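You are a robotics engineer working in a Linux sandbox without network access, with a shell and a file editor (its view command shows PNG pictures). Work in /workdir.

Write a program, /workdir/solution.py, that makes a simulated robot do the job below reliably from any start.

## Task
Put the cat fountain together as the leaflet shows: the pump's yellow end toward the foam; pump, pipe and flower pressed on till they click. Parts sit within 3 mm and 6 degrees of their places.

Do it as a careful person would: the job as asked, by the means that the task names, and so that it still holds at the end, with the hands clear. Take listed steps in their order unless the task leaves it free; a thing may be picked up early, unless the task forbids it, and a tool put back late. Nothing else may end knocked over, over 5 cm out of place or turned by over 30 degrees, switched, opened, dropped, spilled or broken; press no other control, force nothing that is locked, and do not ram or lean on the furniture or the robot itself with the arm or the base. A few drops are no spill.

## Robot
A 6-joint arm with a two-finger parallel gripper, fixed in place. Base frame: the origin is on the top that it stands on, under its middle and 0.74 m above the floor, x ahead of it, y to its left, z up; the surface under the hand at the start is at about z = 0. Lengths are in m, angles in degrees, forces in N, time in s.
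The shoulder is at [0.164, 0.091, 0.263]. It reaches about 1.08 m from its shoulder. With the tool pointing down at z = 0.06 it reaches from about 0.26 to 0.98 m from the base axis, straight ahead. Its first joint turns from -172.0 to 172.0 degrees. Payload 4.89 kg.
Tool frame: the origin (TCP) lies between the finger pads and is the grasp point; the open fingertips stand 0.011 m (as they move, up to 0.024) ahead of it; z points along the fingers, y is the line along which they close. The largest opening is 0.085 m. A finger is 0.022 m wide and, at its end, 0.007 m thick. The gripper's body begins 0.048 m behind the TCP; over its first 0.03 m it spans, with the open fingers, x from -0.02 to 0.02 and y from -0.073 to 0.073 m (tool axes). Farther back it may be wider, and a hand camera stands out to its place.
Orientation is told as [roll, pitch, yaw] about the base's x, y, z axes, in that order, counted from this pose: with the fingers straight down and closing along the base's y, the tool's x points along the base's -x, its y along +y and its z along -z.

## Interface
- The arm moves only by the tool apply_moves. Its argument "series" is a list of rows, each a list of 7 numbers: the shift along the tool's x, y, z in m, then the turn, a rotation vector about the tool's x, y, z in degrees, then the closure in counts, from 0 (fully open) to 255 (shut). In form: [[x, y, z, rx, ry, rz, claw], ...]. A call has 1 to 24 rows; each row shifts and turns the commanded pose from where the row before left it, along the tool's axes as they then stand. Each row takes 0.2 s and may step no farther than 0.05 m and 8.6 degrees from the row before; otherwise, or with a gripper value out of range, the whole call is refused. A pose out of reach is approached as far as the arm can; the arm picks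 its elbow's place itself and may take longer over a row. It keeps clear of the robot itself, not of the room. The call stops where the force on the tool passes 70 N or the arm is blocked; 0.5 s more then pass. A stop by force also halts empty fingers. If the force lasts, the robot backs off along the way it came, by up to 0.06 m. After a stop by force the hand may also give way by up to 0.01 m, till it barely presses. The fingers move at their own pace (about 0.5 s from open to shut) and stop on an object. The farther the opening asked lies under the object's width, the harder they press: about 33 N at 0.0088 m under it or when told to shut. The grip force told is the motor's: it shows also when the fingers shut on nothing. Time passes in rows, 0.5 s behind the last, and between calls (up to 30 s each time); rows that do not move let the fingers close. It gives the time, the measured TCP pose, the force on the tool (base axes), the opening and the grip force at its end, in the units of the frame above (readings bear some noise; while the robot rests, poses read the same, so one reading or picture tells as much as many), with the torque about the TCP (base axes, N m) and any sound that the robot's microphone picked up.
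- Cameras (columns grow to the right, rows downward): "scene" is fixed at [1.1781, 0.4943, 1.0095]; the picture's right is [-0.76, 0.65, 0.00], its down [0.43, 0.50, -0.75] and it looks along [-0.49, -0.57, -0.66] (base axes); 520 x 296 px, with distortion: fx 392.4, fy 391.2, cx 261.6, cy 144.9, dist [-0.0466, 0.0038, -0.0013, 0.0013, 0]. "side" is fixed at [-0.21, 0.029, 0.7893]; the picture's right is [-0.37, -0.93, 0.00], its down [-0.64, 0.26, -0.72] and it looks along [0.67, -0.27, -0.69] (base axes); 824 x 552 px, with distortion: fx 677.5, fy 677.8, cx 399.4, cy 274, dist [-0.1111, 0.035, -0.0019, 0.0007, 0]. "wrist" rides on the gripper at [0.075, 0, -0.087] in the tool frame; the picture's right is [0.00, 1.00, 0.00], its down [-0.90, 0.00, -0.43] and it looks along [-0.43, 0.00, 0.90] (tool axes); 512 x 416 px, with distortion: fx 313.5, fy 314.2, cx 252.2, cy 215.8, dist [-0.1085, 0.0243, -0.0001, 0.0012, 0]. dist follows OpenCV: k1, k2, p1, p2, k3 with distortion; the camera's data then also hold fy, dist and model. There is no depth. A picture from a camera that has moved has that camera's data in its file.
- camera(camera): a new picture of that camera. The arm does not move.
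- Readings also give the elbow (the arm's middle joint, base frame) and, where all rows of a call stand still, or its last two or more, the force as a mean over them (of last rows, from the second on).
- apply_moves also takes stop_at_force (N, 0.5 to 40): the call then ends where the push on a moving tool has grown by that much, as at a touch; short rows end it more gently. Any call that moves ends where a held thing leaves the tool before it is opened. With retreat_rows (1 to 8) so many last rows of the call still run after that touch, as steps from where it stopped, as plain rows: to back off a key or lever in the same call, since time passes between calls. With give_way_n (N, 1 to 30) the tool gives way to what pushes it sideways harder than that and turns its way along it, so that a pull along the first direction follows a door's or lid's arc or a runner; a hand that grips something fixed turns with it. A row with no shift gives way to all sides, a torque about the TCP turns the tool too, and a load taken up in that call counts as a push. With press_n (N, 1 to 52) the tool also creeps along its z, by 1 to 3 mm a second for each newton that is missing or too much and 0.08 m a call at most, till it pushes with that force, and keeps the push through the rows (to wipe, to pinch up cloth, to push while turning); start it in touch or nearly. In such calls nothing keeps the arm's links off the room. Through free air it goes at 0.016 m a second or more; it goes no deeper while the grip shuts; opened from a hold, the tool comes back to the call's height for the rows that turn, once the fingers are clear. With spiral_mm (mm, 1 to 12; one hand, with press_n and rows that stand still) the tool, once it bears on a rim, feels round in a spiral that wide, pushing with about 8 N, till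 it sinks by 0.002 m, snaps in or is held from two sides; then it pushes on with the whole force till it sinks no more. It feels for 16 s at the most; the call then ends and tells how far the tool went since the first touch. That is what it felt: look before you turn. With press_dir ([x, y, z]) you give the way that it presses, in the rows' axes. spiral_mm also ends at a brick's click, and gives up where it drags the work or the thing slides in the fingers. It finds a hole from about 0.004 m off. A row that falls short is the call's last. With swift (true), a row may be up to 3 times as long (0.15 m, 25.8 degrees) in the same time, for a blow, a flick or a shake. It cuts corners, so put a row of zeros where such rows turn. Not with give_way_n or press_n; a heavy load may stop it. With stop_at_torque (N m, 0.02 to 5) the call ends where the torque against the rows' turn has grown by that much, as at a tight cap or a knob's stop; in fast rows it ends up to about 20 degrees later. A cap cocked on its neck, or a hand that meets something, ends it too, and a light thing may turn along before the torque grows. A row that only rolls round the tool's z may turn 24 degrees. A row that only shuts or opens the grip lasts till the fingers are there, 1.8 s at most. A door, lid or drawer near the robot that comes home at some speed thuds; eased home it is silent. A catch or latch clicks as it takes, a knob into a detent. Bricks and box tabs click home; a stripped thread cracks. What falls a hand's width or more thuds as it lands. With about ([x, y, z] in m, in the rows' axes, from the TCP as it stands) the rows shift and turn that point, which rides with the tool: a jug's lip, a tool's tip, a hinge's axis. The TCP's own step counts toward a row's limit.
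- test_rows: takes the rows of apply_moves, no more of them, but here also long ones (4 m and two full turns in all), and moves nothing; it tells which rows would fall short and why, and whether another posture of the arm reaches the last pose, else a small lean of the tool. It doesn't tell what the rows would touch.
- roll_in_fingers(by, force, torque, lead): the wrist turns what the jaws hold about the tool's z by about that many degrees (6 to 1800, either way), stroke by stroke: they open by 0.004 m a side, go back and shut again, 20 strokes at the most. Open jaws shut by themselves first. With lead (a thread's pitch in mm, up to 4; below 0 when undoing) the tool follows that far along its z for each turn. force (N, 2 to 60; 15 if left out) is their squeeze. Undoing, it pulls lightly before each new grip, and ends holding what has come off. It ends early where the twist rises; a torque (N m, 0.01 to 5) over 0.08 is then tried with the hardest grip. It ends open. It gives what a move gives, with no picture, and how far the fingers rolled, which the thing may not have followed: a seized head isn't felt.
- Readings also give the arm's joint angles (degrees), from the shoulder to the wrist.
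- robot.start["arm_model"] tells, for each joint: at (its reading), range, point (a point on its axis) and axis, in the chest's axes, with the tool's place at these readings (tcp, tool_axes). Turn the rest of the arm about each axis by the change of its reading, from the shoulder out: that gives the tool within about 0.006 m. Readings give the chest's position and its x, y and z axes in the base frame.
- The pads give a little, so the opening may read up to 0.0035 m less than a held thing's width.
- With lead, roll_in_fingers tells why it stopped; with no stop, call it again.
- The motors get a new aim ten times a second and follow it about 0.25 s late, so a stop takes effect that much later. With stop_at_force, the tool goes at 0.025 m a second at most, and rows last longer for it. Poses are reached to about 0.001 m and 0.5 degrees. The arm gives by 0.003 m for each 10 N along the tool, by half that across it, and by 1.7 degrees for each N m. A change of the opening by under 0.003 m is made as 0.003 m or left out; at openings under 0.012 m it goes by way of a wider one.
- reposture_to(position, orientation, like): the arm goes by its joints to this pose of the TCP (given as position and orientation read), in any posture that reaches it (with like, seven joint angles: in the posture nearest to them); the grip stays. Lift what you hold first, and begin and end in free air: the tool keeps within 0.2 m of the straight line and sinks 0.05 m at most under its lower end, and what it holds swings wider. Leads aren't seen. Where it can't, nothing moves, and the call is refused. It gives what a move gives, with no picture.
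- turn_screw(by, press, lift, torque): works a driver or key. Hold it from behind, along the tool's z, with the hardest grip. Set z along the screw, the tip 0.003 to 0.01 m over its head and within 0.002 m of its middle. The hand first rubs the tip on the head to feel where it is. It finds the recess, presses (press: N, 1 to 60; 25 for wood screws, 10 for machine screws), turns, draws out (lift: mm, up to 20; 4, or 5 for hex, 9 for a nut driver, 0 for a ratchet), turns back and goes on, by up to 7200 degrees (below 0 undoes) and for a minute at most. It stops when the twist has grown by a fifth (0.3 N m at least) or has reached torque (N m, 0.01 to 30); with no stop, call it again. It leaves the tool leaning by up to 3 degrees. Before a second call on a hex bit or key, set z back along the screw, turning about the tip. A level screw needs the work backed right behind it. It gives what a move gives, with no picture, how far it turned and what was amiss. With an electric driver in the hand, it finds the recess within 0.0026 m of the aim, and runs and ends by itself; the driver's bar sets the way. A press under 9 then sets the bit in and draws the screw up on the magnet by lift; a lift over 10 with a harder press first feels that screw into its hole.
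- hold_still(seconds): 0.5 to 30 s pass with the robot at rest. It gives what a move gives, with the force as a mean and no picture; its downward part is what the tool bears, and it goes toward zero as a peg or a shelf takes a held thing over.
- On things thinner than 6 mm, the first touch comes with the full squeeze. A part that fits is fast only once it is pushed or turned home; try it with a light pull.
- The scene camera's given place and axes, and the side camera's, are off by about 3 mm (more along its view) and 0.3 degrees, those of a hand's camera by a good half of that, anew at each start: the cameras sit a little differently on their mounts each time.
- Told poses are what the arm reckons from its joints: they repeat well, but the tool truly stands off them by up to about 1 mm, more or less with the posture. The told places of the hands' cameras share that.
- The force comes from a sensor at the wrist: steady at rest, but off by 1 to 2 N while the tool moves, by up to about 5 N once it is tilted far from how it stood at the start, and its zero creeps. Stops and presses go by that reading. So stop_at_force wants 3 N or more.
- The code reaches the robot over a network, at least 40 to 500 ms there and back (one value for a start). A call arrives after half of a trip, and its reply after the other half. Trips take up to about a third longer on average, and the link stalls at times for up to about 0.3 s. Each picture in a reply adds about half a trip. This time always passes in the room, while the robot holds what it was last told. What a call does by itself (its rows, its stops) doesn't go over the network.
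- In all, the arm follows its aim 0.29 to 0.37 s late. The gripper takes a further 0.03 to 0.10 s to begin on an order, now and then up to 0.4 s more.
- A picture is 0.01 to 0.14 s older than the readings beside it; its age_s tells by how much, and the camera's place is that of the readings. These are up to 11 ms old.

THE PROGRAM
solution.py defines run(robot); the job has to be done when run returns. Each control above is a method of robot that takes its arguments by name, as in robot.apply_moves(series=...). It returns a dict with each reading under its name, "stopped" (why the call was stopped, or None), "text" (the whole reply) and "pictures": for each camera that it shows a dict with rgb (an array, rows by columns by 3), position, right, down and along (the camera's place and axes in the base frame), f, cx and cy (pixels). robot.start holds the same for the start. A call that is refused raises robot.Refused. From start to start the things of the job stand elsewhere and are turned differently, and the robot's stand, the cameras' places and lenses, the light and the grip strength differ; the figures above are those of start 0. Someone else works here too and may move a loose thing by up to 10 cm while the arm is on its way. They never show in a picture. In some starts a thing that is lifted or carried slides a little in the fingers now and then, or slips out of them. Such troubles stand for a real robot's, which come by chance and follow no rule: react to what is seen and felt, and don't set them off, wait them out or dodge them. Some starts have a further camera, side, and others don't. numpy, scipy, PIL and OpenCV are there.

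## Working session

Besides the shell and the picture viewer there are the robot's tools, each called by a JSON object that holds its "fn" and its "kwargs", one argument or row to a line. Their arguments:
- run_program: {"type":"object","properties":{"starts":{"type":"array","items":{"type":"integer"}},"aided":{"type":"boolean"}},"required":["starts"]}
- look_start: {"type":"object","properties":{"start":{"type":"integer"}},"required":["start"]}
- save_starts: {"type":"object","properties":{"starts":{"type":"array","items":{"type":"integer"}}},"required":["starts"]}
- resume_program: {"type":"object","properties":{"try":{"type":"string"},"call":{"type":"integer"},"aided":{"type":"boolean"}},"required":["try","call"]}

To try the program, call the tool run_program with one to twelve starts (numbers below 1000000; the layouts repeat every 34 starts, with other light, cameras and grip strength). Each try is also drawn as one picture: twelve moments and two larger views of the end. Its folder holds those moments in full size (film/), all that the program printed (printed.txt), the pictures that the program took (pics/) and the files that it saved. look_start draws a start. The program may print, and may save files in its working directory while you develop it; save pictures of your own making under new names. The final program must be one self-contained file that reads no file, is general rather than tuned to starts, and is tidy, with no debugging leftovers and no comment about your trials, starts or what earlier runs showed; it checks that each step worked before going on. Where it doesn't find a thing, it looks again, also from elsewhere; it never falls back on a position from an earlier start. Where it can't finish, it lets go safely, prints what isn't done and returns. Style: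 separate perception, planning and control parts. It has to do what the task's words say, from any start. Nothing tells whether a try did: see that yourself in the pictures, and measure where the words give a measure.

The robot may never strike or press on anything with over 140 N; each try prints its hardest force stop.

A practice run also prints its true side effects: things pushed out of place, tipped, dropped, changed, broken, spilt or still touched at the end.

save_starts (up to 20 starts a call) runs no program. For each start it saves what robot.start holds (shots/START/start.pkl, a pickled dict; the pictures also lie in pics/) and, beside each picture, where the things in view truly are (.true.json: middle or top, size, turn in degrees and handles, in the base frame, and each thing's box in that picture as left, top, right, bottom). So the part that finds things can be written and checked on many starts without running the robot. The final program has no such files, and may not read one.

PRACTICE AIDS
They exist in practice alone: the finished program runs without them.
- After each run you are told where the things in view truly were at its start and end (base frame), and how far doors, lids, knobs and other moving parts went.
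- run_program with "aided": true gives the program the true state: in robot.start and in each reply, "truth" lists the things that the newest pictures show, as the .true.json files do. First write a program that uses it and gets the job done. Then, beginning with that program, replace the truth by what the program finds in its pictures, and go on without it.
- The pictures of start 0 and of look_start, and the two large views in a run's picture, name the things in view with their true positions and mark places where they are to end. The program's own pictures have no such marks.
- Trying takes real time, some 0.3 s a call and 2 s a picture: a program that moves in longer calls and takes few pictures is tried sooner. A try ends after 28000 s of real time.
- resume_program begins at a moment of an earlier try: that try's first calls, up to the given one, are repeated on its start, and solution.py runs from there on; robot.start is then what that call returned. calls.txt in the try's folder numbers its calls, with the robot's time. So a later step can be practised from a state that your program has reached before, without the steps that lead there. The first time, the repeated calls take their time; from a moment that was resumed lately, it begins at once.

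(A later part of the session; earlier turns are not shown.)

```bash
cd /workdir/dev; cat src/a3_fit.py src/a4a_find.py
```

```text
# ======================================================================================
# Perception: pictures and edge fitting
# ======================================================================================

def ramp(values, start, end):
    return np.clip((values - start) / (end - start), 0.0, 1.0)


def surroundings(channel):
    """The median over a wide patch round each pixel."""
    coarse = ndimage.median_filter(channel[4::8, 4::8], 13, mode="reflect")
    return cv2.resize(coarse, channel.shape[::-1])


def colour_maps(rgb):
    """How well each pixel fits each colour, judged against the beige of the table."""
    logs = np.log(rgb + 6)
    red, blue, light = logs[..., 0] - logs[..., 1], logs[..., 2] - logs[..., 1], logs[..., 1]
    table = (red > 0) & (red < 0.22) & (blue > -0.42) & (blue < -0.11) & (light > 3.8)
    usual = [np.median(channel[table]) for channel in (red, blue, light)] if table.mean() > 0.05 else (0.09, -0.24, 5.0)
    red, blue, light = red - usual[0], blue - usual[1], light - usual[2]
    red_around, blue_around = surroundings(red), surroundings(blue)
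    neutral = ramp(red, -0.3, -0.2) * ramp(light, -1.5, -1.0)
    glaring = ramp(blue, 0.08, 0.14) * ramp(light, 0.35, 0.05)  # black plastic that mirrors a lamp
    return [ramp(red, -0.14, -0.3) * ramp(blue, 0.5, 0.38),
            ramp(blue, 0.28, 0.42) * ramp(red, -0.1, -0.2),
            ramp(blue, -0.06, -0.15) * ramp(blue - 0.5 * light, -0.12, -0.3) * ramp(red + 0.15 * blue, 0.2, 0.1),
            ramp(red, -0.03, -0.1) * ramp(blue, 0.2, 0.1) * ramp(red, -0.4, -0.3),
            np.maximum(ramp(light, -0.2, -0.6), glaring) * ramp(red, -0.4, -0.25),
            ramp(blue, 0.03, 0.1) * neutral,
            ramp(blue - blue_around, 0.03, 0.08) * neutral,
            ramp(np.hypot(red - red_around, np.maximum(blue - blue_around, 0.4 * (blue_around - blue))), 0.12, 0.06)
            * ramp(np.hypot(red_around, 0.5 * blue_around), 0.16, 0.11)]


def vivid(rgb):
    """The picture with its hues made stronger, so that grey stands out on beige."""
    logs = np.log(cv2.GaussianBlur(rgb, (0, 0), 0.7) + 20)
    return rgb + 200 * (logs - logs.mean(axis=2, keepdims=True))


class View:
    """A picture and its camera. The hand camera's also knows where the hand was."""

    def __init__(self, picture, tool=None, opening=None):
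        axes = np.column_stack([picture["right"], picture["down"], picture["along"]])
        self.told = pose(Rotation.from_matrix(axes).as_matrix(), picture["position"])
        self.camera = self.told
        self.tool, self.opening = tool, opening
        self.focal = np.array([picture["f"], picture.get("fy", picture["f"])])
        self.centre = np.array([picture["cx"], picture["cy"]])
        self.lens = np.array(picture.get("dist", np.zeros(5)), float)
        self.rgb = np.asarray(picture["rgb"], np.float32)
        self.size = np.array(self.rgb.shape[1::-1])
        self.vivid = vivid(self.rgb)
        smooth = cv2.GaussianBlur(self.vivid, (0, 0), 0.8)
        self.slopes = [cv2.Sobel(smooth, cv2.CV_32F, dx, 1 - dx, scale=0.125) for dx in (1, 0)]
        steepness = np.sqrt((self.slopes[0] ** 2 + self.slopes[1] ** 2).mean(axis=2))
        self.grain = max(0.4, float(np.percentile(steepness, 40)))

    @cached_property
    def colours(self):
        return colour_maps(cv2.GaussianBlur(self.rgb, (0, 0), 0.7))

    def blockers(self, solids=()):
        """These solids of the room, and the hand if the camera rides on it, in the camera's frame."""
        to_camera = inverse(self.camera)
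        hand = [] if self.tool is None else [solid.at(self.tool) for solid in hand_solids(self.opening)]
        return [solid.at(to_camera) for solid in hand + list(solids)]

    def pixels(self, points):
        """Where points given in the camera's frame show."""
        flat = np.clip(points[..., :2] / np.maximum(points[..., 2:], 1e-6), -1.5, 1.5)
        x, y = flat[..., 0], flat[..., 1]
        k1, k2, p1, p2, k3 = self.lens
        r2 = x * x + y * y
        gain = 1 + r2 * (k1 + r2 * (k2 + r2 * k3))
        bent = np.stack([x * gain + 2 * p1 * x * y + p2 * (r2 + 2 * x * x),
                         y * gain + p1 * (r2 + 2 * y * y) + 2 * p2 * x * y], axis=-1)
        return self.centre + self.focal * bent

    def project(self, points):
        return self.pixels(moved(inverse(self.camera), points))

    def contains(self, pixels, margin=2):
        return ((pixels >= margin) & (pixels <= self.size - 1 - margin)).all(axis=-1)


def lookup(image, pixels):
    return cv2.remap(image, pixels.astype(np.float32), None, cv2.INTER_LINEAR, borderMode=cv2.BORDER_REPLICATE)


# A shape in a view: place(x) is its pose in the camera's frame for the unknowns x,
# and the blockers are solids in that frame which may stand in the way.
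Sight = namedtuple("Sight", "view shape place blockers")
Fit = namedtuple("Fit", "x score count")


class EdgeScan:
    """Edge strength across every visible sample, and how the unknowns would move it."""

    STEP = 0.5

    def __init__(self, sights, x, sigma, reach):
        self.offsets = np.arange(-reach, reach + 0.01, self.STEP)
        scans = [self._scan(sight, x, sigma) for sight in sights]
        self.strength, self.slope, self.weight = (np.concatenate(column) for column in zip(*scans))
        before, middle, after = self.strength[:, :-2], self.strength[:, 1:-1], self.strength[:, 2:]
        self.peaks = np.where((middle > before) & (middle >= after), middle, 0.0)
        bend = np.minimum(before - 2 * middle + after, -1e-9)
        self.peak_at = self.offsets[1:-1] + self.STEP * np.clip(0.5 * (before - after) / bend, -0.5, 0.5)

    def _scan(self, sight, x, sigma):
        view, place = sight.view, sight.place(x)
        index, points = sight.shape.visible(place, sight.blockers)
        pixels = view.pixels(moved(place, points))
        inside = view.contains(pixels)
        samples, points, pixels = sight.shape.samples[index[inside]], points[inside], pixels[inside]
        if not len(points):
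            return np.zeros((0, len(self.offsets))), np.zeros((0, len(x))), np.zeros(0)
        along = unit(view.pixels(moved(place, points + 1e-4 * samples[:, 3:6])) - pixels)
        across = np.c_[-along[:, 1], along[:, 0]]
        slope = np.column_stack([
            ((view.pixels(moved(sight.place(x + 0.01 * step), points)) - pixels) * across).sum(axis=1) / 0.01
            for step in np.diag(sigma)])
        line = pixels[:, None] + self.offsets[None, :, None] * across[:, None]
        gx, gy = (sum(lookup(image, line + side * along[:, None]) for side in (-1.0, 0.0, 1.0)) / 3
                  for image in view.slopes)
        normal = gx * across[:, :1, None] + gy * across[:, 1:, None]
        tangent = gx * along[:, :1, None] + gy * along[:, 1:, None]
        steep = np.sqrt(np.maximum(0.0, (normal ** 2 - 2 * tangent ** 2).mean(axis=2)))
        steep[normal.sum(axis=2) * samples[:, 13:14] > 0] *= 0.25
        steep = np.maximum(0.0, steep - view.grain)
        return steep / (steep + 2.0 + 2 * view.grain), slope, samples[:, 14]

    def guesses(self, start, keep=6):
        """The best of many trial steps (in units of sigma), spread over the prior."""
        trials = start + np.random.default_rng(0).uniform(-2, 2, (2500, len(start)))
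        some = np.linspace(0, len(self.weight) - 1, min(400, len(self.weight))).astype(int)
        width = self.offsets[-1] / 8 / self.STEP
        broad = ndimage.gaussian_filter1d(ndimage.maximum_filter1d(self.strength[some], int(width) + 1), width / 2)
        at = np.rint((trials @ self.slope[some].T - self.offsets[0]) / self.STEP).astype(int)
        within = (at >= 0) & (at < len(self.offsets))
        scores = (broad[np.arange(len(some)), np.clip(at, 0, len(self.offsets) - 1)] * within) @ self.weight[some]
        return trials[np.argsort(-scores)[:keep]]

    def _match(self, step, width):
        miss = self.peak_at - (self.slope @ step)[:, None]
        merit = self.peaks * np.exp(-0.5 * (miss / width) ** 2)
        rows, best = np.arange(len(merit)), merit.argmax(axis=1)
        return miss[rows, best], merit[rows, best] * self.weight

    def settle(self, step, prior, widths, slack):
        """Robust least squares from a first step; gives the step and its score."""
        for width in widths:
            miss, merit = self._match(step, width * slack)
            merit = 0.3 * merit / slack ** 2
            stiffness = self.slope.T @ (self.slope * merit[:, None]) + np.eye(len(step))
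            step = step + np.linalg.solve(stiffness, self.slope.T @ (merit * miss) + prior - step)
        return step, self._match(step, 0.8 * slack)[1].sum() / self.weight.sum()


def fit_edges(sights, sigma, reach=16.0, slack=1.0):
    """The unknowns x, expected within sigma of zero, that best lay the shapes on the pictures.

    Edges are sought up to reach pixels away, and may miss the shapes by about slack pixels.
    """
    sigma, x = np.asarray(sigma, float), np.zeros(len(sigma))
    for stage, span in enumerate((reach, 5.0 * slack, 3.0 * slack)):
        scan = EdgeScan(sights, x, sigma, span)
        if len(scan.weight) < 12:
            return Fit(0 * x, 0.0, 0)
        prior, steps, widths = -x / sigma, [0 * x], (1.5, 1.0, 0.8, 0.7, 0.7)
        if stage == 0 and reach > 5 * slack:
            steps, widths = steps + list(scan.guesses(prior)), (3.0, 2.5, 2.0) + widths
        results = [scan.settle(step, prior, widths, slack) for step in steps]
        step, score = max(results, key=lambda result: result[1] - 0.002 * ((result[0] - prior) ** 2).sum())
        x = x + step * sigma
    return Fit(x, score, len(scan.weight))


# ======================================================================================
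# Perception: finding things
# ======================================================================================

Found = namedtuple("Found", "pose score")
LYING = (0.005, 0.005, 0.0004, 0.2, 0.2, 6.0)


def colour_match(means):
    return np.prod([0.2 + 0.8 * mean for mean in means], axis=0)


def colours_seen(view, shape, where, solids=()):
    """How well the picture has the shape's colours at this pose, from 0.2 or less up to 1."""
    means, blockers = [], view.blockers(solids)
    if shape.turned:
        where = where @ turn(Z, heading(-(inverse(where) @ view.camera)[:2, 3]))
    for colour, spots in shape.patches(where):
        points = moved(inverse(view.camera) @ where, spots)
        pixels = view.pixels(points)
        shows = view.contains(pixels) & ~np.any([solid.hides(points) for solid in blockers] or [False], axis=0)
        means.append(lookup(view.colours[colour], pixels[None, shows]).mean() if shows.any() else 0.6)
    return float(colour_match(means))


def refit(view, shape, guess, sigma, solids=(), pivot=None, reach=12.0, slack=1.0):
    """The pose near the guess that fits the picture; sigma is told along and about the pivot's axes."""
    pivot = pose(position=guess[:3, 3]) if pivot is None else pivot
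    before, after = inverse(view.camera) @ pivot, inverse(pivot) @ guess
    sight = Sight(view, shape, lambda x: before @ nudge(x) @ after, view.blockers(solids))
    fit = fit_edges([sight], sigma, reach, slack)
    return Found(pivot @ nudge(fit.x) @ after, fit.score)


def share_seen(view, shape, where, solids=()):
    """How much of a shape's outline at this pose is in the picture and not hidden."""
    place = inverse(view.camera) @ where
    points = shape.visible(place, view.blockers(solids))[1]
    return view.contains(view.pixels(moved(place, points))).sum() / max(1, len(shape.visible(place)[0]))


def recognise(view, shape, guess, sigma, solids=(), pivot=None, reach=12.0):
    """As refit, but the score also counts the colours, and how much of the shape shows."""
    where, score = refit(view, shape, guess, sigma, solids, pivot, reach, 1.5 if shape.turned else 1.0)
    share = min(1.0, share_seen(view, shape, where, solids) / 0.6)
    return Found(where, score * share * colours_seen(view, shape, where, solids))


class Overhead:
    """A picture redrawn on level planes as if seen from above, to slide the shapes over."""

    DIRECTIONS, UNSEEN = 8, 0.3

    def __init__(self, view, centre, half_width, cell, solids=()):
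        self.view, self.cell, self.solids, self.layers = view, cell, solids, {}
        steps = np.arange(-half_width, half_width, 4 * cell)
        points = np.stack(np.meshgrid(centre[0] + steps, centre[1] + steps, [0.02]), axis=-1).reshape(-1, 3)
        seen = moved(inverse(view.camera), points)
        shows = view.contains(view.pixels(seen)) & (seen[:, 2] > 0)
        low, high = (points[shows].min(axis=0), points[shows].max(axis=0)) if shows.any() else (points[0], points[0])
        self.xs, self.ys = (np.arange(low[axis], high[axis] + 2 * cell, cell) for axis in (0, 1))
        columns, rows = np.meshgrid(*(np.arange(0.0, size, 4) + 1.5 for size in view.size))
        rays = np.stack([columns, rows], axis=-1).reshape(-1, 1, 2)
        lens = np.array([[view.focal[0], 0, view.centre[0]], [0, view.focal[1], view.centre[1]], [0, 0, 1]])
        rays = np.c_[cv2.undistortPoints(rays, lens, view.lens)[:, 0], np.ones(len(rays))]
        rays *= (view.camera[2, 3] / np.maximum(-rays @ view.camera[2, :3], 0.05))[:, None]
        hidden = np.any([solid.hides(rays) for solid in view.blockers(solids)] or [np.zeros(len(rays))], axis=0)
        self.open = cv2.resize(1 - hidden.reshape(rows.shape).astype(np.float32), tuple(map(int, view.size)))

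    def layer(self, z):
        """Maps of the edges by direction, and of the colours, on the plane nearest to this height."""
        level = round(z / (2 * self.cell))
        if level not in self.layers:
            points = np.stack(np.meshgrid(self.xs, self.ys, [level * 2 * self.cell]), axis=-1)[:, :, 0]
            pixels = self.view.project(points)
            shows = (self.view.contains(pixels, 3) & (lookup(self.open, pixels) > 0.9)).astype(np.float32)
            image = cv2.GaussianBlur(lookup(self.view.vivid, pixels), (0, 0), 0.8)
            gx, gy = (cv2.Sobel(image, cv2.CV_32F, dx, 1 - dx, scale=0.125) for dx in (1, 0))
            xx, xy, yy = ((a * b).mean(axis=2) for a, b in ((gx, gx), (gx, gy), (gy, gy)))
            edges = []
            for angle in np.arange(self.DIRECTIONS) * 2 * np.pi / self.DIRECTIONS:
                normal = (xx + yy) / 2 - float(np.cos(angle)) * (xx - yy) / 2 - float(np.sin(angle)) * xy
                steep = np.maximum(0, np.sqrt(np.maximum(0, 5 * normal - 4 * (xx + yy))) - self.view.grain)
                edges.append(cv2.GaussianBlur(steep / (steep + 2.0 + 2 * self.view.grain), (0, 0), 0.9))
            edges = [edge - 0.5 * across for edge, across in zip(edges, np.roll(edges, self.DIRECTIONS // 2, axis=0))]
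            colours = [lookup(colour, pixels) for colour in self.view.colours]
            self.layers[level] = [shows * (chart - self.UNSEEN / 2) for chart in edges + colours]
        return self.layers[level]

    def _mean(self, points, charts):
        """For every cell, the mean of the charts at these offsets from it."""
        total = np.zeros((len(self.ys), len(self.xs)), np.float32)
        height, width = total.shape
        for (x, y, z), chart in zip(points, charts):
            dx, dy = round(x / self.cell), round(y / self.cell)
            if abs(dx) < width and abs(dy) < height:
                total[max(0, -dy):height - max(0, dy), max(0, -dx):width - max(0, dx)] += \
                    self.layer(z)[chart][max(0, dy):height + min(0, dy), max(0, dx):width + min(0, dx)]
        return total / len(points) + self.UNSEEN / 2

    def candidates(self, kind, rest, count):
        """The likeliest poses of a kind that lies in this rest pose."""
        index, points = kind.shape.visible(POINTING_DOWN @ shift(z=-0.6) @ rest)
        samples = kind.shape.samples[index]
        some = np.searchsorted(np.cumsum(samples[:, 14]), (np.arange(64) + 0.5) / 64 * samples[:, 14].sum())
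        radius = np.linalg.norm(moved(rest, points)[:, :2], axis=1).max()
        period = kind.period if rest[2, 2] > 0.99 else 360
        yaws = np.linspace(0, period, int(period / np.clip(np.degrees(2.5 * self.cell / radius), 3, 12)), False)
        scores = []
        for yaw in yaws:
            place = turn(Z, yaw) @ rest
            along = samples[some, 3:6] @ place[:3, :3].T
            charts = np.rint(heading(along.T) / 180 * self.DIRECTIONS).astype(int) % self.DIRECTIONS
            colours = [self._mean(moved(place, spots), [self.DIRECTIONS + colour] * len(spots))
                       for colour, spots in kind.shape.patches(rest)]
            scores.append(self._mean(moved(place, points[some]), charts) * colour_match(colours))
        scores = np.array(scores)
        peaks = np.argwhere((scores == ndimage.maximum_filter(scores, (5, 9, 9), mode=("wrap", "nearest", "nearest")))
                            & (scores > max(0.05, 0.5 * scores.max())))
        peaks = peaks[np.argsort(-scores[tuple(peaks.T)])[:count]]
        return [flat_pose(self.xs[x], self.ys[y], yaws[yaw]) @ rest for yaw, y, x in peaks]

    def find(self, kind, count=4, rests=None):
        """Sightings of a kind on the table, the best first."""
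        found = []
        for rest in rests or kind.rests[:1]:
            for guess in self.candidates(kind, rest, count):
                sigma = np.array(LYING) * (self.cell / 0.003, self.cell / 0.003, 1, 1, 1, 0.7)
                found.append(recognise(self.view, kind.shape, guess, sigma, self.solids, guess @ inverse(rest), 8.0))
        return sorted(found, key=lambda sighting: -sighting.score)
```

```bash
cd /workdir/dev; cat src/a4b_eye.py src/a5_plan.py
```

```text
# ======================================================================================
# Perception: the record of the room
# ======================================================================================

class Room:
    """What is known of the things on the table, and of the one in the hand."""

    def __init__(self, bowl, leaflet):
        self.bowl, self.leaflet = bowl, leaflet
        self.loose, self.seated = [], {}
        self.held, self.hold = None, None
        self.fallen = set()

    def rests(self, kind):
        """The ways in which a kind may lie now."""
        return kind.rests + (kind.tumbles if kind in self.fallen else [])

    def fountain(self):
        return [self.bowl] + list(self.seated.values())

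    def move_fountain(self, bowl_pose):
        before, self.bowl.pose = inverse(self.bowl.pose), levelled(bowl_pose)
        for thing in self.seated.values():
            thing.pose = self.bowl.pose @ before @ thing.pose

    def seat(self, step):
        """Where a step's part belongs: square with the bowl, and centred by the part that takes it."""
        seat = self.bowl.pose @ step.seat
        for base in STEPS:
            if base.name == step.base:
                seat[:2, 3] = (self.seated[base.name].pose @ inverse(base.seat) @ step.seat)[:2, 3]
        return seat

    def is_seat(self, step, where):
        """Whether a step's part at this pose is in its place, or only lacks the press that makes it click."""
        error = inverse(nearest_variant(step.kind, self.bowl.pose @ step.seat, where)) @ where
        points = outline_points(step.kind)
        rise = (moved(error, points) - points)[:, 2].max()
        return (np.linalg.norm(error[:2, 3]) < 0.0028 and turn_between(error, np.eye(4)) < 5
                and rise < (0.0045 if step.kind.knob else 0.0035))

    def missing(self):
        """The kinds of the parts whose places are not known."""
        kinds = [step.kind for step in STEPS if step.name not in self.seated]
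        for thing in self.loose + ([self.held] if self.held else []):
            kinds.remove(thing.kind)
        return kinds

    def fixtures(self):
        """The leaflet, the wall behind it and the wall of the corner to its left."""
        walls = Solid.box((-3, 0.08, 0), (3, 1, 3)), Solid.box((-3, -3, 0), (-0.72, 1, 3))
        return ([solid.at(self.leaflet.pose, 0.012) for solid in LEAFLET.shape.solids]
                + [wall.at(self.leaflet.pose) for wall in walls])

    def obstacles(self, but=None):
        solids = self.fixtures() + [solid for thing in self.fountain() if thing is not but for solid in thing.solids()]
        return solids + [solid.at(thing.pose, 0.004) for thing in self.loose if thing is not but
                         for solid in thing.kind.shape.solids]

    def screens(self, but=None):
        """The solids that can hide something."""
        things = [self.leaflet] + self.fountain() + self.loose + ([self.held] if self.held else [])
        return STAND + [solid for thing in things if thing is not but for solid in thing.solids()]

    def cells(self, size):
        """Points of the table in front of the leaflet, as far as the arm reaches."""
        grid = np.array(list(itertools.product(np.arange(-0.56, 0.57, size), np.arange(-0.7, 0.01, size), [0.0])))
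        grid = moved(self.leaflet.pose, grid)
        radius = np.linalg.norm(grid[:, :2] - SHOULDER[:2], axis=1)
        return grid[(radius > 0.17) & (radius < 1.08)]

    def spots(self):
        """Places to put a part down: well inside the table."""
        cells = self.cells(0.05)
        x, y, _ = moved(inverse(self.leaflet.pose), cells).T
        return cells[(np.abs(x) < 0.34) & (y > -0.61) & (y < -0.15), :2]

    def has_space_for(self, thing, but=None):
        """Whether a thing could lie there: on the table, and not where another one is."""
        x, y = (inverse(self.leaflet.pose) @ thing.pose)[:2, 3]
        footprint = moved(thing.pose, outline_points(thing.kind))[:, :2]
        points = np.array([(*point, z, 0.0) for point in footprint for z in (0.002, 0.006)])
        others = [solid for other in self.fountain() + self.loose if other is not but for solid in other.solids()]
        return abs(x) < 0.65 and -0.8 < y < 0.08 and Bodies(STAND + others).gap(points) > -0.0015

    def admit(self, sightings):
        """Records the best of these (score, thing) pairs for the parts that are missing."""
        for score, thing in sorted(sightings, key=lambda sighting: -sighting[0] / sighting[1].kind.plain):
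            if score > thing.kind.plain and thing.kind in self.missing() and self.has_space_for(thing):
                self.loose.append(thing)


def find_landmarks(views):
    """The bowl and the leaflet that stands behind it, as things; None if either does not show."""
    bowls = [found for view in views for found in Overhead(view, (0.3, 0.0), 1.0, 0.004, STAND).find(BOWL)]
    bowl = max(bowls, key=lambda found: found.score, default=Found(np.eye(4), 0.0))
    leaflet = Found(np.eye(4), 0.0)
    for view in views:
        for found in Overhead(view, bowl.pose[:2, 3], 0.9, 0.008).find(LEAFLET, 10):
            x, y = (inverse(found.pose) @ bowl.pose)[:2, 3]
            if abs(x) < 0.5 and -0.7 < y < -0.12 and inverse(found.pose)[1, 3] < -0.25 and found.score > leaflet.score:
                leaflet = found
    log("landmarks", bowl.score, leaflet.score, off_truth(BOWL, bowl.pose))  #dev
    if bowl.score < 0.22 or leaflet.score < 0.3:
        return None
    return Thing(BOWL, levelled(bowl.pose)), Thing(LEAFLET, levelled(leaflet.pose))


def calibrate(views, thing, solids):
    """The hand camera's true place on its mount, and a thing's pose, from views all round the thing."""
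    def sight(view):
        return Sight(view, thing.kind.shape,
                     lambda x: inverse(view.told @ nudge(x[3:])) @ thing.pose @ flat_pose(*x[:3]), view.blockers(solids))

    fit = fit_edges([sight(view) for view in views], (0.003, 0.003, 1.5, 0.002, 0.002, 0.002, 0.2, 0.2, 0.2), 10.0)
    return nudge(fit.x[3:]), Found(thing.pose @ flat_pose(*fit.x[:3]), fit.score)


def measure_leaflet(views, room):
    """The leaflet's pose from pictures that each show a piece of its outline."""
    def sight(view):
        return Sight(view, LEAFLET.shape, lambda x: inverse(view.camera) @ room.leaflet.pose @ flat_pose(*x),
                     view.blockers(room.screens(room.leaflet)))

    fit = fit_edges([sight(view) for view in views], (0.01, 0.01, 1.0), 24.0, 1.5)
    log("leaflet", fit.x * (1e3, 1e3, 1), fit.score, fit.count)  #dev
    return room.leaflet.pose @ flat_pose(*fit.x) if fit.score > 0.6 and fit.count > 30 else room.leaflet.pose


def spot_parts(view, room, centre):
    """Sightings of the missing parts round a point, as (score, thing) pairs."""
    overhead = Overhead(view, centre, 0.45, 0.002, room.screens())
    sightings = [(found.score, Thing(kind, found.pose)) for kind in set(room.missing())
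                 for found in overhead.find(kind, 4, room.rests(kind))]
    log("spot", [(t.kind.name, round(float(s), 2), off_truth(t.kind, t.pose)) for s, t in sightings if s > 0.75 * t.kind.plain])  #dev
    return sightings


def measure_lying(view, room, thing):
    """A loose part's pose from a close picture. Nearby fits compete, as it may have been nudged or turned."""
    kind, screens = thing.kind, room.screens(thing)
    best = recognise(view, kind.shape, thing.pose, LYING, screens)
    rests = room.rests(kind) if best.score < 0.5 or kind in room.fallen else [kind.rest_like(thing.pose)]
    for found in Overhead(view, thing.pose[:2, 3], 0.16, 0.0015, screens).find(kind, 3, rests):
        possible = distance(found.pose, thing.pose) < 0.13 and room.has_space_for(Thing(kind, found.pose), thing)
        if possible and found.score > best.score + 0.05:
            best = Found(nearest_variant(kind, found.pose, thing.pose), found.score)
    log("lying", kind.name, best.score, off_truth(kind, best.pose), distance(best.pose, thing.pose) * 1e3)  #dev
    return best


def measure_held(view, room, expected):
    """The pose of the part in the fingers, and whether it has slid from where it is expected.

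    Depth is hard to see, so each freer account has to earn its freedom by a better fit.
    """
    thing, closing = room.held, view.tool[:3, 1]
    shape = thing.kind.shape
    if thing.kind.soft:
        across = abs(closing @ expected[:3, 1]) > 0.7
        shape = foam_shape(width=view.opening) if across else foam_shape(thickness=view.opening)
    level = unit(cross(closing, -Z))
    pads = moved(view.tool, (0.0, 0.0, tip_reach(room.hold.width) - PAD))
    pivot = pose(np.column_stack([level, closing, cross(level, closing)]), pads)
    swing = 0.03 if thing.kind.large else 0.08
    accounts = (((0.001, 0.0007, 0.0004, 0.3, 0.6, 0.6), 9.0, 0.0),      # held fast
                ((0.0007, 0.0007, 0.0004, 0.3, 4.0, 0.6), 24.0, swing),  # swung about the line of the jaws
                ((0.0007, 0.0007, 0.0004, 0.3, 0.6, 5.0), 20.0, 0.06),   # twisted about the vertical
                ((0.0007, 0.0007, 0.005, 0.4, 1.0, 4.0), 30.0, 0.07),    # sagged under its weight
                ((0.004, 0.001, 0.005, 1.5, 8.0, 4.0), 30.0, 0.15))      # pushed askew
    fits = [refit(view, shape, expected, sigma, room.screens(thing), pivot, reach, 1.6) for sigma, reach, _ in accounts]
    best = int(np.argmax([found.score - handicap for found, (*_, handicap) in zip(fits, accounts)]))
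    c = inverse(pivot) @ fits[best].pose @ inverse(expected) @ pivot  #dev
    log("held", thing.kind.name, ["fast", "slid-swung", "slid-twist", "slid-sag", "slid-free"][best], c[:3, 3] * 1e3, rotation_vector(c), np.array([f.score for f in fits]))  #dev
    return fits[best], best > 0


def measure_fountain(view, room, guess, rough=False):
    """The bowl's pose, judged by all that is in it too; None where too little of it shows.

    A mere strip of the rim is easily mixed up with its own highlight, so that only trims a good guess.
    """
    before = inverse(view.camera) @ guess
    change = guess @ inverse(room.bowl.pose)

    def sight(thing):
        after = inverse(room.bowl.pose) @ thing.pose
        others = [solid.at(change) for other in room.fountain() if other is not thing for solid in other.solids()]
        others += room.held.solids() if room.held else []
        return Sight(view, thing.kind.shape, lambda x: before @ flat_pose(*x) @ after, view.blockers(others))

    sights = [sight(thing) for thing in room.fountain()]
    fit = fit_edges(sights, (0.0007, 0.0007, 0.3, 0.0003), 4.0)
    if rough or fit.count > 250:
        fit = fit_edges(sights, (0.003, 0.003, 1.5, 0.0003), 12.0)
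    log("fountain", fit.x * [1e3, 1e3, 1, 1e3], fit.score, fit.count, off_truth(BOWL, guess @ flat_pose(*fit.x[:3])))  #dev
    return Found(guess @ flat_pose(*fit.x[:3]), fit.score) if fit.count >= 70 else None


def find_fountain(view, room):
    """The bowl's pose after it has been moved; None if it does not show."""
    cover = room.seated.get("dish", room.bowl)
    rest = shift(z=cover.pose[2, 3])
    overhead = Overhead(view, cover.pose[:2, 3], 0.25, 0.002, room.held.solids() if room.held else [])
    guesses = [levelled(guess) @ turn(Z, yaw) for guess in overhead.candidates(cover.kind, rest, 3) for yaw in (0, 180)]
    found = [measure_fountain(view, room, guess, True) for guess in guesses if turn_between(guess, room.bowl.pose) < 90]
    return max(filter(None, found), default=None,
               key=lambda sighting: sighting.score + 0.15 * (distance(sighting.pose, room.bowl.pose) < 0.008))


def measure_flat(view, room, thing, seat):
    """The pose of a part that lies flat on its seat."""
    sigma = (0.0015, 0.0015, 0.0003, 0.1, 0.1, min(5.0, np.degrees(0.0025 / thing.kind.radius)))
    where, score = refit(view, thing.kind.shape, seat, sigma, room.screens(thing), reach=16.0, slack=1.3)
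    return Found(raised(levelled(where), seat[2, 3]), score)


def measure_askew(view, room, thing):
    """The pose of a part that may lean on something."""
    middle = shift(*thing.kind.shape.samples[:, :3].mean(axis=0))
    lean = min(20.0, np.degrees(0.006 / thing.kind.radius))
    guesses = [thing.pose @ middle @ turn(axis, angle) @ inverse(middle)
               for axis, angle in ((X, 0), (X, lean), (X, -lean), (Y, lean), (Y, -lean))]
    return max((refit(view, thing.kind.shape, guess, (0.003, 0.003, 0.002, lean / 3, lean / 3, 4.0), room.screens(thing),
                      pose(position=(guess @ middle)[:3, 3]), 16.0, 1.3) for guess in guesses),
               key=lambda found: found.score)


def nearest_variant(kind, where, near):
    return min(variants(kind, where), key=lambda variant: turn_between(variant, near))


# ======================================================================================
# Planning: the arm and the room
# ======================================================================================

SHOULDER = np.array([0.06, 0.0, 0.2631])
UPPER_ARM, FOREARM, SIDE_STEP, WRIST_LINK, HAND_LENGTH = 0.425, 0.392, 0.134, 0.1, 0.242
JOINTS_LOW = np.array([-168.0, -30.0, 14.0, -60.0, 20.0, -171.0])
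JOINTS_HIGH = np.array([168.0, 108.0, 157.5, 268.0, 160.0, 171.0])
TABLE = Solid.box((-3, -3, -1), (3, 3, 0))
STAND = [Solid.box((-0.125, -0.22, 0.07), (0.148, 0.122, 0.1)), Solid.drum(0.12, 0.0, 0.07),
         Solid.drum(0.075, 0.1, 0.2).at(shift(0.06))]
POLE = Solid.drum(0.03, 0.1, 1.2).at(shift(-0.08, -0.168))
ROW_LENGTH, ROW_TURN = 0.04, 7.5


def cross(a, b):
    return np.array([a[1] * b[2] - a[2] * b[1], a[2] * b[0] - a[0] * b[2], a[0] * b[1] - a[1] * b[0]])


def joints_for(tool):
    """The elbow-up joint angles for a tool pose, or None."""
    ahead = tool[:3, 2]
    wrist = tool[:3, 3] - HAND_LENGTH * ahead - SHOULDER
    radius = np.hypot(wrist[0], wrist[1])
    if radius < SIDE_STEP + 0.01:
        return None
    pan = np.arctan2(wrist[1], wrist[0]) - np.arcsin(SIDE_STEP / radius)
    out, side = np.array([np.cos(pan), np.sin(pan), 0.0]), np.array([-np.sin(pan), np.cos(pan), 0.0])
    link = unit(cross(ahead, side))
    far, high = (wrist - WRIST_LINK * link) @ out, wrist[2] - WRIST_LINK * link[2]
    cosine = (far ** 2 + high ** 2 - UPPER_ARM ** 2 - FOREARM ** 2) / (2 * UPPER_ARM * FOREARM)
    if abs(cosine) > 1:
        return None
    elbow = np.arccos(cosine)
    lift = np.arctan2(far, high) - np.arctan2(FOREARM * np.sin(elbow), UPPER_ARM + FOREARM * cosine)
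    pitch = lift + elbow + np.pi / 2 - np.arctan2(link @ out, link[2])
    roll = np.arctan2(cross(tool[:3, 0], link) @ ahead, -link @ tool[:3, 0])
    return np.degrees([pan, lift, elbow, pitch, np.arccos(np.clip(ahead @ side, -1, 1)), roll])


def balls(start, end, radius, count):
    return np.c_[np.linspace(start, end, count), np.full(count, radius)]


def posture(joints):
    """The tool's pose, and the shoulder with the upper arm, the forearm and the wrist as balls."""
    pan, lift, elbow, pitch, swing, roll = np.radians(joints)
    out, side = np.array([np.cos(pan), np.sin(pan), 0.0]), np.array([-np.sin(pan), np.cos(pan), 0.0])
    upper, lower, link = (out * np.sin(angle) + Z * np.cos(angle)
                          for angle in (lift, lift + elbow, lift + elbow + np.pi / 2 - pitch))
    bend = SHOULDER + UPPER_ARM * upper
    end = bend + FOREARM * lower
    wrist = end + SIDE_STEP * side + WRIST_LINK * link
    ahead = side * np.cos(swing) + cross(side, link) * np.sin(swing)
    x = -link * np.cos(roll) - cross(ahead, link) * np.sin(roll)
    tool = pose(np.column_stack([x, cross(ahead, x), ahead]), wrist + HAND_LENGTH * ahead)
    near = np.vstack([balls(SHOULDER, SHOULDER + 0.16 * side, 0.06, 4), balls(SHOULDER - 0.1 * Z, SHOULDER, 0.06, 3),
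                      balls(SHOULDER + 0.138 * side, bend + 0.138 * side, 0.052, 9)])
    middle = np.vstack([balls(bend, bend + 0.138 * side, 0.06, 4),
                        balls(bend + 0.015 * side, end + 0.015 * side, 0.076, 9)])
    far = np.vstack([balls(end - 0.013 * side, end + 0.127 * side, 0.042, 4),
                     balls(wrist - 0.11 * link, wrist + 0.01 * link, 0.042, 4),
                     balls(wrist - 0.02 * ahead, wrist + 0.07 * ahead, 0.042, 3)])
    return tool, near, middle, far


class Bodies:
    """Many solids, to be measured against many balls at once."""

    def __init__(self, solids):
        self.normals = np.vstack([solid.normals for solid in solids])
        self.offsets = np.concatenate([solid.offsets for solid in solids])
        self.firsts = np.cumsum([0] + [len(solid.offsets) for solid in solids[:-1]])

    def gap(self, rows):
        gaps = np.maximum.reduceat(self.normals @ rows[:, :3].T - self.offsets[:, None], self.firsts)
        return float((gaps.min(axis=0) - rows[:, 3]).min())


def straight(start, goal, length=ROW_LENGTH):
    """Poses along the straight line to the goal, one for each row."""
    count = int(np.ceil(max(distance(start, goal) / length, turn_between(start, goal) / ROW_TURN, 1)))
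    return [between(start, goal, (index + 1) / count) for index in range(count)]


class Space:
    """Where the hand can be among some solids, at one opening and with what it holds."""

    STAND, POLE = Bodies(STAND), Bodies([POLE])

    def __init__(self, solids, opening, load=np.zeros((0, 3))):
        self.room = Bodies([TABLE] + solids)
        self.hand = np.vstack([hand_balls(opening), np.c_[load, np.zeros(len(load))]])

    def clearance(self, tool):
        """The gap to the room; below zero also where the arm cannot take this pose."""
        joints = joints_for(tool)
        if joints is None:
            return -1.0
        slack = 0.02 * min((joints - JOINTS_LOW).min(), (JOINTS_HIGH - joints).min())
        _, near, middle, far = posture(joints)
        hand = np.c_[moved(tool, self.hand[:, :3]), self.hand[:, 3]]
        outer = np.vstack([hand, far])
        own = min((spatial.distance.cdist(outer[:, :3], near[:, :3]) - outer[:, 3:] - near[:, 3]).min(),
                  self.STAND.gap(outer), self.POLE.gap(np.vstack([outer, middle, near])))
        thick = hand[:, 3] > 0
        return min(slack, 5 * (own - 0.014), self.room.gap(hand[~thick]),
                   self.room.gap(np.vstack([hand[thick], far, middle])) - 0.008)

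    def least_clearance(self, start, goal):
        least = self.clearance(start)
        for tool in straight(start, goal, 0.012):
            if least < 0:
                break
            least = min(least, self.clearance(tool))
        return least

    def _sweep(self, first, last, needed):
        """The poses of a move by the joints, one for each row, or None if it comes too close."""
        rough = [posture(joints)[0] for joints in np.linspace(first, last, 9)]
        rows = 8 * max(max(distance(a, b) / ROW_LENGTH, turn_between(a, b) / ROW_TURN) for a, b in zip(rough, rough[1:]))
        tools = [posture(joints)[0] for joints in np.linspace(first, last, 2 * int(rows + 1) + 1)[1:]]
        if all(self.clearance(tool) >= needed(tool) for tool in tools[3::4] + tools):
            return tools[1::2]
        return None

    def route(self, start, goal):
        """A clear way to the goal, as direct as may be, or None."""
        return self._route(start, goal, 0.025) or self._route(start, goal, 0.008)

    def _route(self, start, goal, margin):
        ends = [(end, self.clearance(end) - 0.002) for end in (start, goal)]
        if ends[0][1] < -0.9 or ends[1][1] < -0.002:
            return None

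        def needed(tool):
            return min([margin] + [gap + 0.15 * distance(tool, end) for end, gap in ends])

        stops = [start, goal] + [via for via in detours(start) + detours(goal) if self.clearance(via) >= needed(via)]
        joints = [joints_for(stop) for stop in stops]
        lengths = np.array([[0.02 + distance(a, b) + turn_between(a, b) / 900 for a in stops] for b in stops])
        sweeps = {}
        while True:
            before = csgraph.dijkstra(lengths, indices=0, return_predecessors=True)[1]
            if before[1] < 0:
                return None
            legs = [(before[1], 1)]
            while legs[0][0] != 0:
                legs.insert(0, (before[legs[0][0]], legs[0][0]))
            for a, b in legs:
                sweeps[a, b] = sweeps.get((a, b)) or self._sweep(joints[a], joints[b], needed)
                if not sweeps[a, b]:
                    lengths[a, b] = 0
                    break
            else:
                return [tool for leg in legs for tool in sweeps[leg]]


def detours(tool):
    """Poses by which to leave or reach a tight one: higher up, farther back, aside, or upright at an easy radius."""
    vias = [raised(tool, height) for height in (0.04, 0.09, 0.15)] + [tool @ shift(z=-back) for back in (0.05, 0.12)]
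    vias += [shift(x, y, z) @ tool for x, y in circle(0.07, 6) for z in (0.01, 0.05)]
    joints = joints_for(tool)
    for lift, elbow in ((10.0, 122.0), (0.0, 112.0), (25.0, 85.0)):
        vias.append(posture([np.clip(joints[0], -90, 90), lift, elbow, lift + elbow, 90.0, joints[5]])[0])
    return vias
```

```bash
cd /workdir/dev; cat src/a6_tasks.py src/a7_arm.py
```

```text
# ======================================================================================
# Planning: holds, stopovers and viewpoints
# ======================================================================================

BACK_OFF = 0.04
Grip = namedtuple("Grip", "cost opening")
Transfer = namedtuple("Transfer", "cost hold target opening")


def tilt(tool):
    return angle_between(tool[:3, 2], -Z)


def variants(kind, seat):
    """All poses in which a kind fills this seat."""
    return [seat @ turn(Z, yaw) for yaw in np.arange(0, 360, kind.period)]


def outline_points(kind):
    """Points all over a part, to keep it clear of the room while it is carried."""
    points = kind.shape.samples[:, :3]
    return points[np.unique(np.rint(points / 0.012), axis=0, return_index=True)[1]]


def lifted(tool):
    """Just clear of the table, and back the way that the hand came."""
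    return raised(tool, 0.012) @ shift(z=-0.02)


def hover_height(kind, seat):
    """How far over its seat a part is measured before it goes in."""
    return max(kind.entry + 0.025, 0.095 - seat[2, 3])


def rise_from(room, thing):
    """How far a part has to go straight up to be out of the bowl; None for one on the table."""
    inside = (np.abs((inverse(room.bowl.pose) @ thing.pose)[:2, 3]) < (0.1, 0.075)).all()
    return hover_height(thing.kind, thing.pose) if inside else None


class Site:
    """A part at one pose among other solids: how the hand can take it there, or leave it."""

    def __init__(self, kind, where, solids, rise=None, spares=(0.018, 0.012, 0.007), open_side=np.zeros(3)):
        self.where, self.rise, self.spares, self.open_side = where, rise, spares, open_side
        self.solids, self.own = solids, Thing(kind, where).solids()
        self.spaces, self.grips = {}, {}

    def _fits(self, hold, opening):
        if opening not in self.spaces:
            self.spaces[opening] = Space(self.solids + self.own, opening), Space(self.solids, opening)
        beside, holding = self.spaces[opening]
        tool = self.where @ hold.tool
        shut = tool @ shift(z=tip_reach(hold.width) - tip_reach(opening))
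        return (beside.least_clearance(shut, tool @ shift(z=-BACK_OFF)) > 0.001
                and holding.least_clearance(tool, raised(tool, self.rise) if self.rise else lifted(tool)) > 0.001)

    def grip(self, hold):
        """The widest opening that fits for this hold and what it costs, or None."""
        if id(hold) not in self.grips:
            tool, grip = self.where @ hold.tool, None
            if tilt(tool) < 66 and self._fits(hold, hold.width + self.spares[-1]):
                spare = next(spare for spare in self.spares if self._fits(hold, hold.width + spare))
                cost = (tilt(tool) / 45) ** 2 + 40 * (self.spares[0] - spare) + 0.2 * (joints_for(tool)[5] / 170) ** 4
                grip = Grip(cost + 0.3 * max(0.0, -tool[:3, 0] @ self.open_side), hold.width + spare)
            self.grips[id(hold)] = grip
        return self.grips[id(hold)]


def best_transfer(holds, source, targets, limit=np.inf):
    """The cheapest way to take a part from one site to one of some others, or None."""
    def least_cost(hold, site):
        return hold.cost + (tilt(source.where @ hold.tool) / 45) ** 2 + 1.5 * (tilt(site.where @ hold.tool) / 45) ** 2

    best = None
    for least, hold, site in sorted(((least_cost(hold, site), hold, site) for hold in holds for site in targets),
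                                    key=lambda option: option[0]):
        if least >= (best.cost if best else limit):
            break
        take = source.grip(hold)
        leave = take and site.grip(hold)
        if leave:
            swing = abs(joints_for(source.where @ hold.tool)[5] - joints_for(site.where @ hold.tool)[5])
            cost = hold.cost + take.cost + 1.5 * leave.cost + swing / 900
            if cost < (best.cost if best else limit):
                best = Transfer(cost, hold, site.where, take.opening)
    return best


def stopovers(kind, rest, source, solids, spots):
    """Sites on the bare table where a part can be put down in this rest pose, the handiest first."""
    room = Bodies(solids + STAND)
    points = outline_points(kind)
    places = []
    for spot, yaw in itertools.product(spots, range(0, 360, 30)):
        where = flat_pose(*spot, yaw) @ rest
        gap = room.gap(np.c_[moved(where, points), np.zeros(len(points))])
        if gap > 0.02:
            awkward = abs(np.linalg.norm(spot - SHOULDER[:2]) - 0.55)
            places.append((distance(source, where) + 2 * awkward - 3 * min(gap, 0.08), len(places), where))
    return [Site(kind, where, solids, spares=(0.012, 0.007)) for *_, where in sorted(places)]


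def seat_site(room, step, where, solids):
    """A seat as a site. The camera sees it best from the side away from the bowl's middle."""
    outward = unit(room.bowl.pose[:3, :2] @ step.seat[:2, 3])
    return Site(step.kind, where, solids, hover_height(step.kind, where), (0.01, 0.006), outward)


def plan_transfer(room, thing, step, banned):
    """How to bring a part to its seat, and True; where no one hold does it well, to a stopover, and False."""
    kind, solids = thing.kind, room.obstacles(thing)
    holds = [hold for hold in kind.holds
             if all(turn_between(thing.pose @ hold.tool, tool) > 12 or distance(thing.pose @ hold.tool, tool) > 0.011
                    for tool in banned)]
    source = Site(kind, thing.pose, solids, rise_from(room, thing))
    seats = [seat_site(room, step, where, solids) for where in variants(kind, room.seat(step))]
    direct = best_transfer(holds, source, seats)
    if direct and direct.cost < kind.fair_cost:
        return direct, True
    takers = [hold for hold in holds if source.grip(hold)]
    givers = [hold for hold in holds if any(site.grip(hold) for site in seats)]
    sites = stopovers(kind, kind.rests[0], thing.pose, solids, room.spots())[:150] if takers and givers else []
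    for limit, site in itertools.product((kind.fair_cost, direct.cost - 0.5 if direct else np.inf), sites):
        first = best_transfer(givers, site, seats, limit) and best_transfer(takers, source, [site])
        if first:
            return first, False
    if sites and not direct:
        # A tumbled part needs room to be set upright, so it is first moved as it lies.
        for site in stopovers(kind, kind.rest_like(thing.pose), thing.pose, solids, room.spots())[:60]:
            first = best_transfer(holds, site, sites[:24]) and best_transfer(takers, source, [site])
            if first:
                return first, False
    return direct, True


def plan_lift(space, tool, rise):
    """The way up from a pick: out of the bowl, or, where there is room, above all that lies about."""
    if rise:
        return straight(tool, raised(tool, rise), 0.006)
    tops = [raised(lifted(tool), height) for height in (0.045, 0.025)]
    top = next((top for top in tops if space.least_clearance(lifted(tool), top) > 0.004), None)
    way = straight(tool, raised(tool, 0.012), 0.006) + [lifted(tool)]
    return way if top is None else way + straight(lifted(tool), top, 0.025)


def plan_retreat(space, tool):
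    """The way out of close quarters: back along the fingers, or upward where that is barred."""
    goals = [tool @ shift(z=-BACK_OFF), raised(tool, BACK_OFF), tool]
    return max(goals, key=lambda goal: min(space.clearance(goal), 0.002))


def plan_peek(space, kind, where, hold):
    """The tool's pose over the bowl. A part as wide as the bowl is held aside, lest it hide the bowl from the camera."""
    tool = where @ hold.tool
    camera = (hold.tool @ CAMERA_MOUNT)[:3, 3] * (1, 1, 0)
    overhang = (outline_points(kind) @ unit(camera)).max() - np.linalg.norm(camera)
    aside = where @ shift(*(-unit(camera) * (0.016 + 0.8 * max(0.0, overhang)))) @ hold.tool
    return aside if kind.radius > 0.09 and space.least_clearance(aside, tool) > 0.003 else tool


def plan_release(hold, sites):
    """The first of these sites at which a part held this way can be let go, and the opening for it."""
    for site in sites:
        grip = site.grip(hold)
        if grip:
            return site.where, grip.opening
    return None, None


def plan_press(room, thing):
    """The most upright pose in which the shut fingertips rest on a part's top, or None."""
    space = Space(room.obstacles(thing), 0.0)
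    top = moved(thing.pose, (0.0, 0.0, thing.kind.knob))
    for lean in (0, 8, -8, 16, -16, 25, -25):
        tools = [flat_pose(*top[:2], yaw, top[2]) @ turn(Y, lean) @ POINTING_DOWN @ shift(z=-tip_reach(0.0))
                 for yaw in range(0, 360, 30)]
        tools = [tool for tool in tools if space.least_clearance(tool, raised(tool, 0.03)) > 0.003]
        if tools:
            return min(tools, key=lambda tool: abs(joints_for(tool)[5]))
    return None


def free_space(room, opening):
    """Where the hand can go, with what it holds."""
    if not room.held:
        return Space(room.obstacles(), opening)
    return Space(room.obstacles(), room.hold.width, moved(inverse(room.hold.tool), outline_points(room.held.kind)))


def viewpoints(room, space, tool, point, span, subject=None, unlike=()):
    """Tool poses whose camera sees a point from this far, the best first: near the tool, and unlike some others."""
    joints, screens, options = joints_for(tool), room.screens(subject), []
    for yaw, lean in itertools.product(range(0, 360, 30), (0, 25, -20, 45)):
        option = flat_pose(*point[:2], yaw, point[2]) @ turn(Y, lean) @ POINTING_DOWN @ inverse(CAMERA_MOUNT @ shift(z=span))
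        if space.clearance(option) > 0.03:
            to_camera = inverse(option @ CAMERA_MOUNT)
            hidden = any(solid.at(to_camera).hides(moved(to_camera, [point]))[0] for solid in screens)
            alike = sum(max(0.0, 100 - turn_between(option, other)) / 30 for other in unlike)
            cost = abs(lean - 10) / 60 + 3 * hidden + alike + np.abs(joints_for(option) - joints).max() / 200
            options.append((cost, len(options), option))
    return [option for *_, option in sorted(options)]


class Coverage:
    """Which parts of the table are still to be looked at, those near a point first."""

    def __init__(self, room, near, spread):
        self.room, self.cells = room, room.cells(0.04)
        self.wanted = np.exp(-np.linalg.norm(self.cells[:, :2] - near[:2], axis=1) / spread)
        self.apart = spatial.distance.cdist(self.cells, self.cells)

    def next_point(self, span):
        """Where to look from this far, or None when all has been seen."""
        if (self.wanted > 0).mean() < 0.03:
            return None
        index = np.argmax(np.exp(-(2 * self.apart / span) ** 2) @ self.wanted * (0.3 + (self.wanted > 0)))
        self.wanted[self.apart[index] < 0.2 * span] = 0
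        return self.cells[index] + 0.03 * Z

    def cover(self, view, span):
        seen = moved(inverse(view.camera), self.cells)
        screens = STAND + self.room.leaflet.solids()
        hidden = np.any([solid.hides(seen) for solid in view.blockers(screens)], axis=0)
        self.wanted[view.contains(view.pixels(seen), 35) & (seen[:, 2] < 1.45 * span) & ~hidden] = 0


# ======================================================================================
# Control: the arm
# ======================================================================================

class Setback(Exception):
    """Something went wrong in a way that looking again may mend."""


class Arm:
    """Moves the hand. Rows build on the commanded pose, so that is tracked here as the aim."""

    def __init__(self, robot):
        self.robot, self.claw = robot, 0
        self.clicks = self.pops = 0
        self._read(robot.start)
        self.aim = self.tool

    def _read(self, reply):
        rotation = Rotation.from_euler("xyz", reply["orientation"], degrees=True).as_matrix()
        self.tool = pose(rotation, reply["position"]) @ POINTING_DOWN
        self.opening, self.force = reply["grip_width"], np.array(reply["contact_force"])
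        self.grip_force = reply["finger_force"]  #dev
        self.stopped = reply.get("stopped")
        self.clicks += bool(re.search("heard:.*(snap|click)", reply.get("text", "")))
        self.pops += bool(re.search("heard:.*pop", reply.get("text", "")))
        log_reply(self, reply)  #dev

    def _send(self, tools, **options):
        steps = [inverse(a) @ b for a, b in zip([self.aim] + tools, tools)]
        rows = [[*map(float, step[:3, 3]), *map(float, rotation_vector(step)), self.claw] for step in steps]
        self._read(self.robot.apply_moves(series=rows, **options))
        self.aim = self.tool if self.stopped else tools[-1]

    def follow(self, tools):
        """Goes through free air, a row for each pose, and comes to rest."""
        tools = tools + tools[-1:]
        for first in range(0, len(tools), 24):
            self._send(tools[first:first + 24])
            if self.stopped or distance(self.aim, self.tool) > 0.008:
                self.aim = self.tool
                raise Setback(f"the arm stopped on its way ({self.stopped})")
        astray = distance(self.aim, self.tool) > 0.002 or turn_between(self.aim, self.tool) > 1
        self.aim = between(self.aim, self.tool, 1.0 if astray else 0.3)

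    def move(self, goal, length=0.02):
        self.follow(straight(self.aim, goal, length))

    def feel(self, goal, force=4.0, length=0.003):
        """Goes straight toward the goal until it touches something; tells whether it did."""
        start = self.aim
        way = goal[:3, 3] - start[:3, 3]
        self._send(straight(start, goal, max(length, np.linalg.norm(way) / 23)), stop_at_force=force)
        if self.stopped and "row's line" in self.stopped:
            self.aim = between(start, goal, (self.tool[:3, 3] - start[:3, 3]) @ way / (way @ way))
        return bool(self.stopped)

    def press_till_click(self, force, depth):
        """Pushes down step by step, up to this force and depth, and eases off.

        It ends at the first click, unless a joint has popped open that may need a click of its own.
        """
        start, clicks, top, rest = self.aim, self.clicks, self.tool[2, 3], self.force[2]
        for _ in range(12):
            self._send([raised(self.aim, -0.001), raised(self.aim, -0.002)])
            log("push", self.force, (top - self.tool[2, 3]) * 1e3)  #dev
            done = self.clicks > clicks and not self.pops
            sunk = top - self.tool[2, 3] > depth + 0.002 * self.pops
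            if done or sunk or self.stopped or self.force[2] - rest > force:
                break
        self._send(straight(self.aim, self.tool if self.stopped else raised(start, self.tool[2, 3] - top), 0.004))

    def set_opening(self, opening, wait=True):
        self.claw = int(np.clip(round(255 * (1 - opening / WIDEST)), 0, 255))
        if wait:
            self.wait()

    def wait(self):
        self._send([self.aim])

    def asked_opening(self):
        return WIDEST * (1 - self.claw / 255)
```

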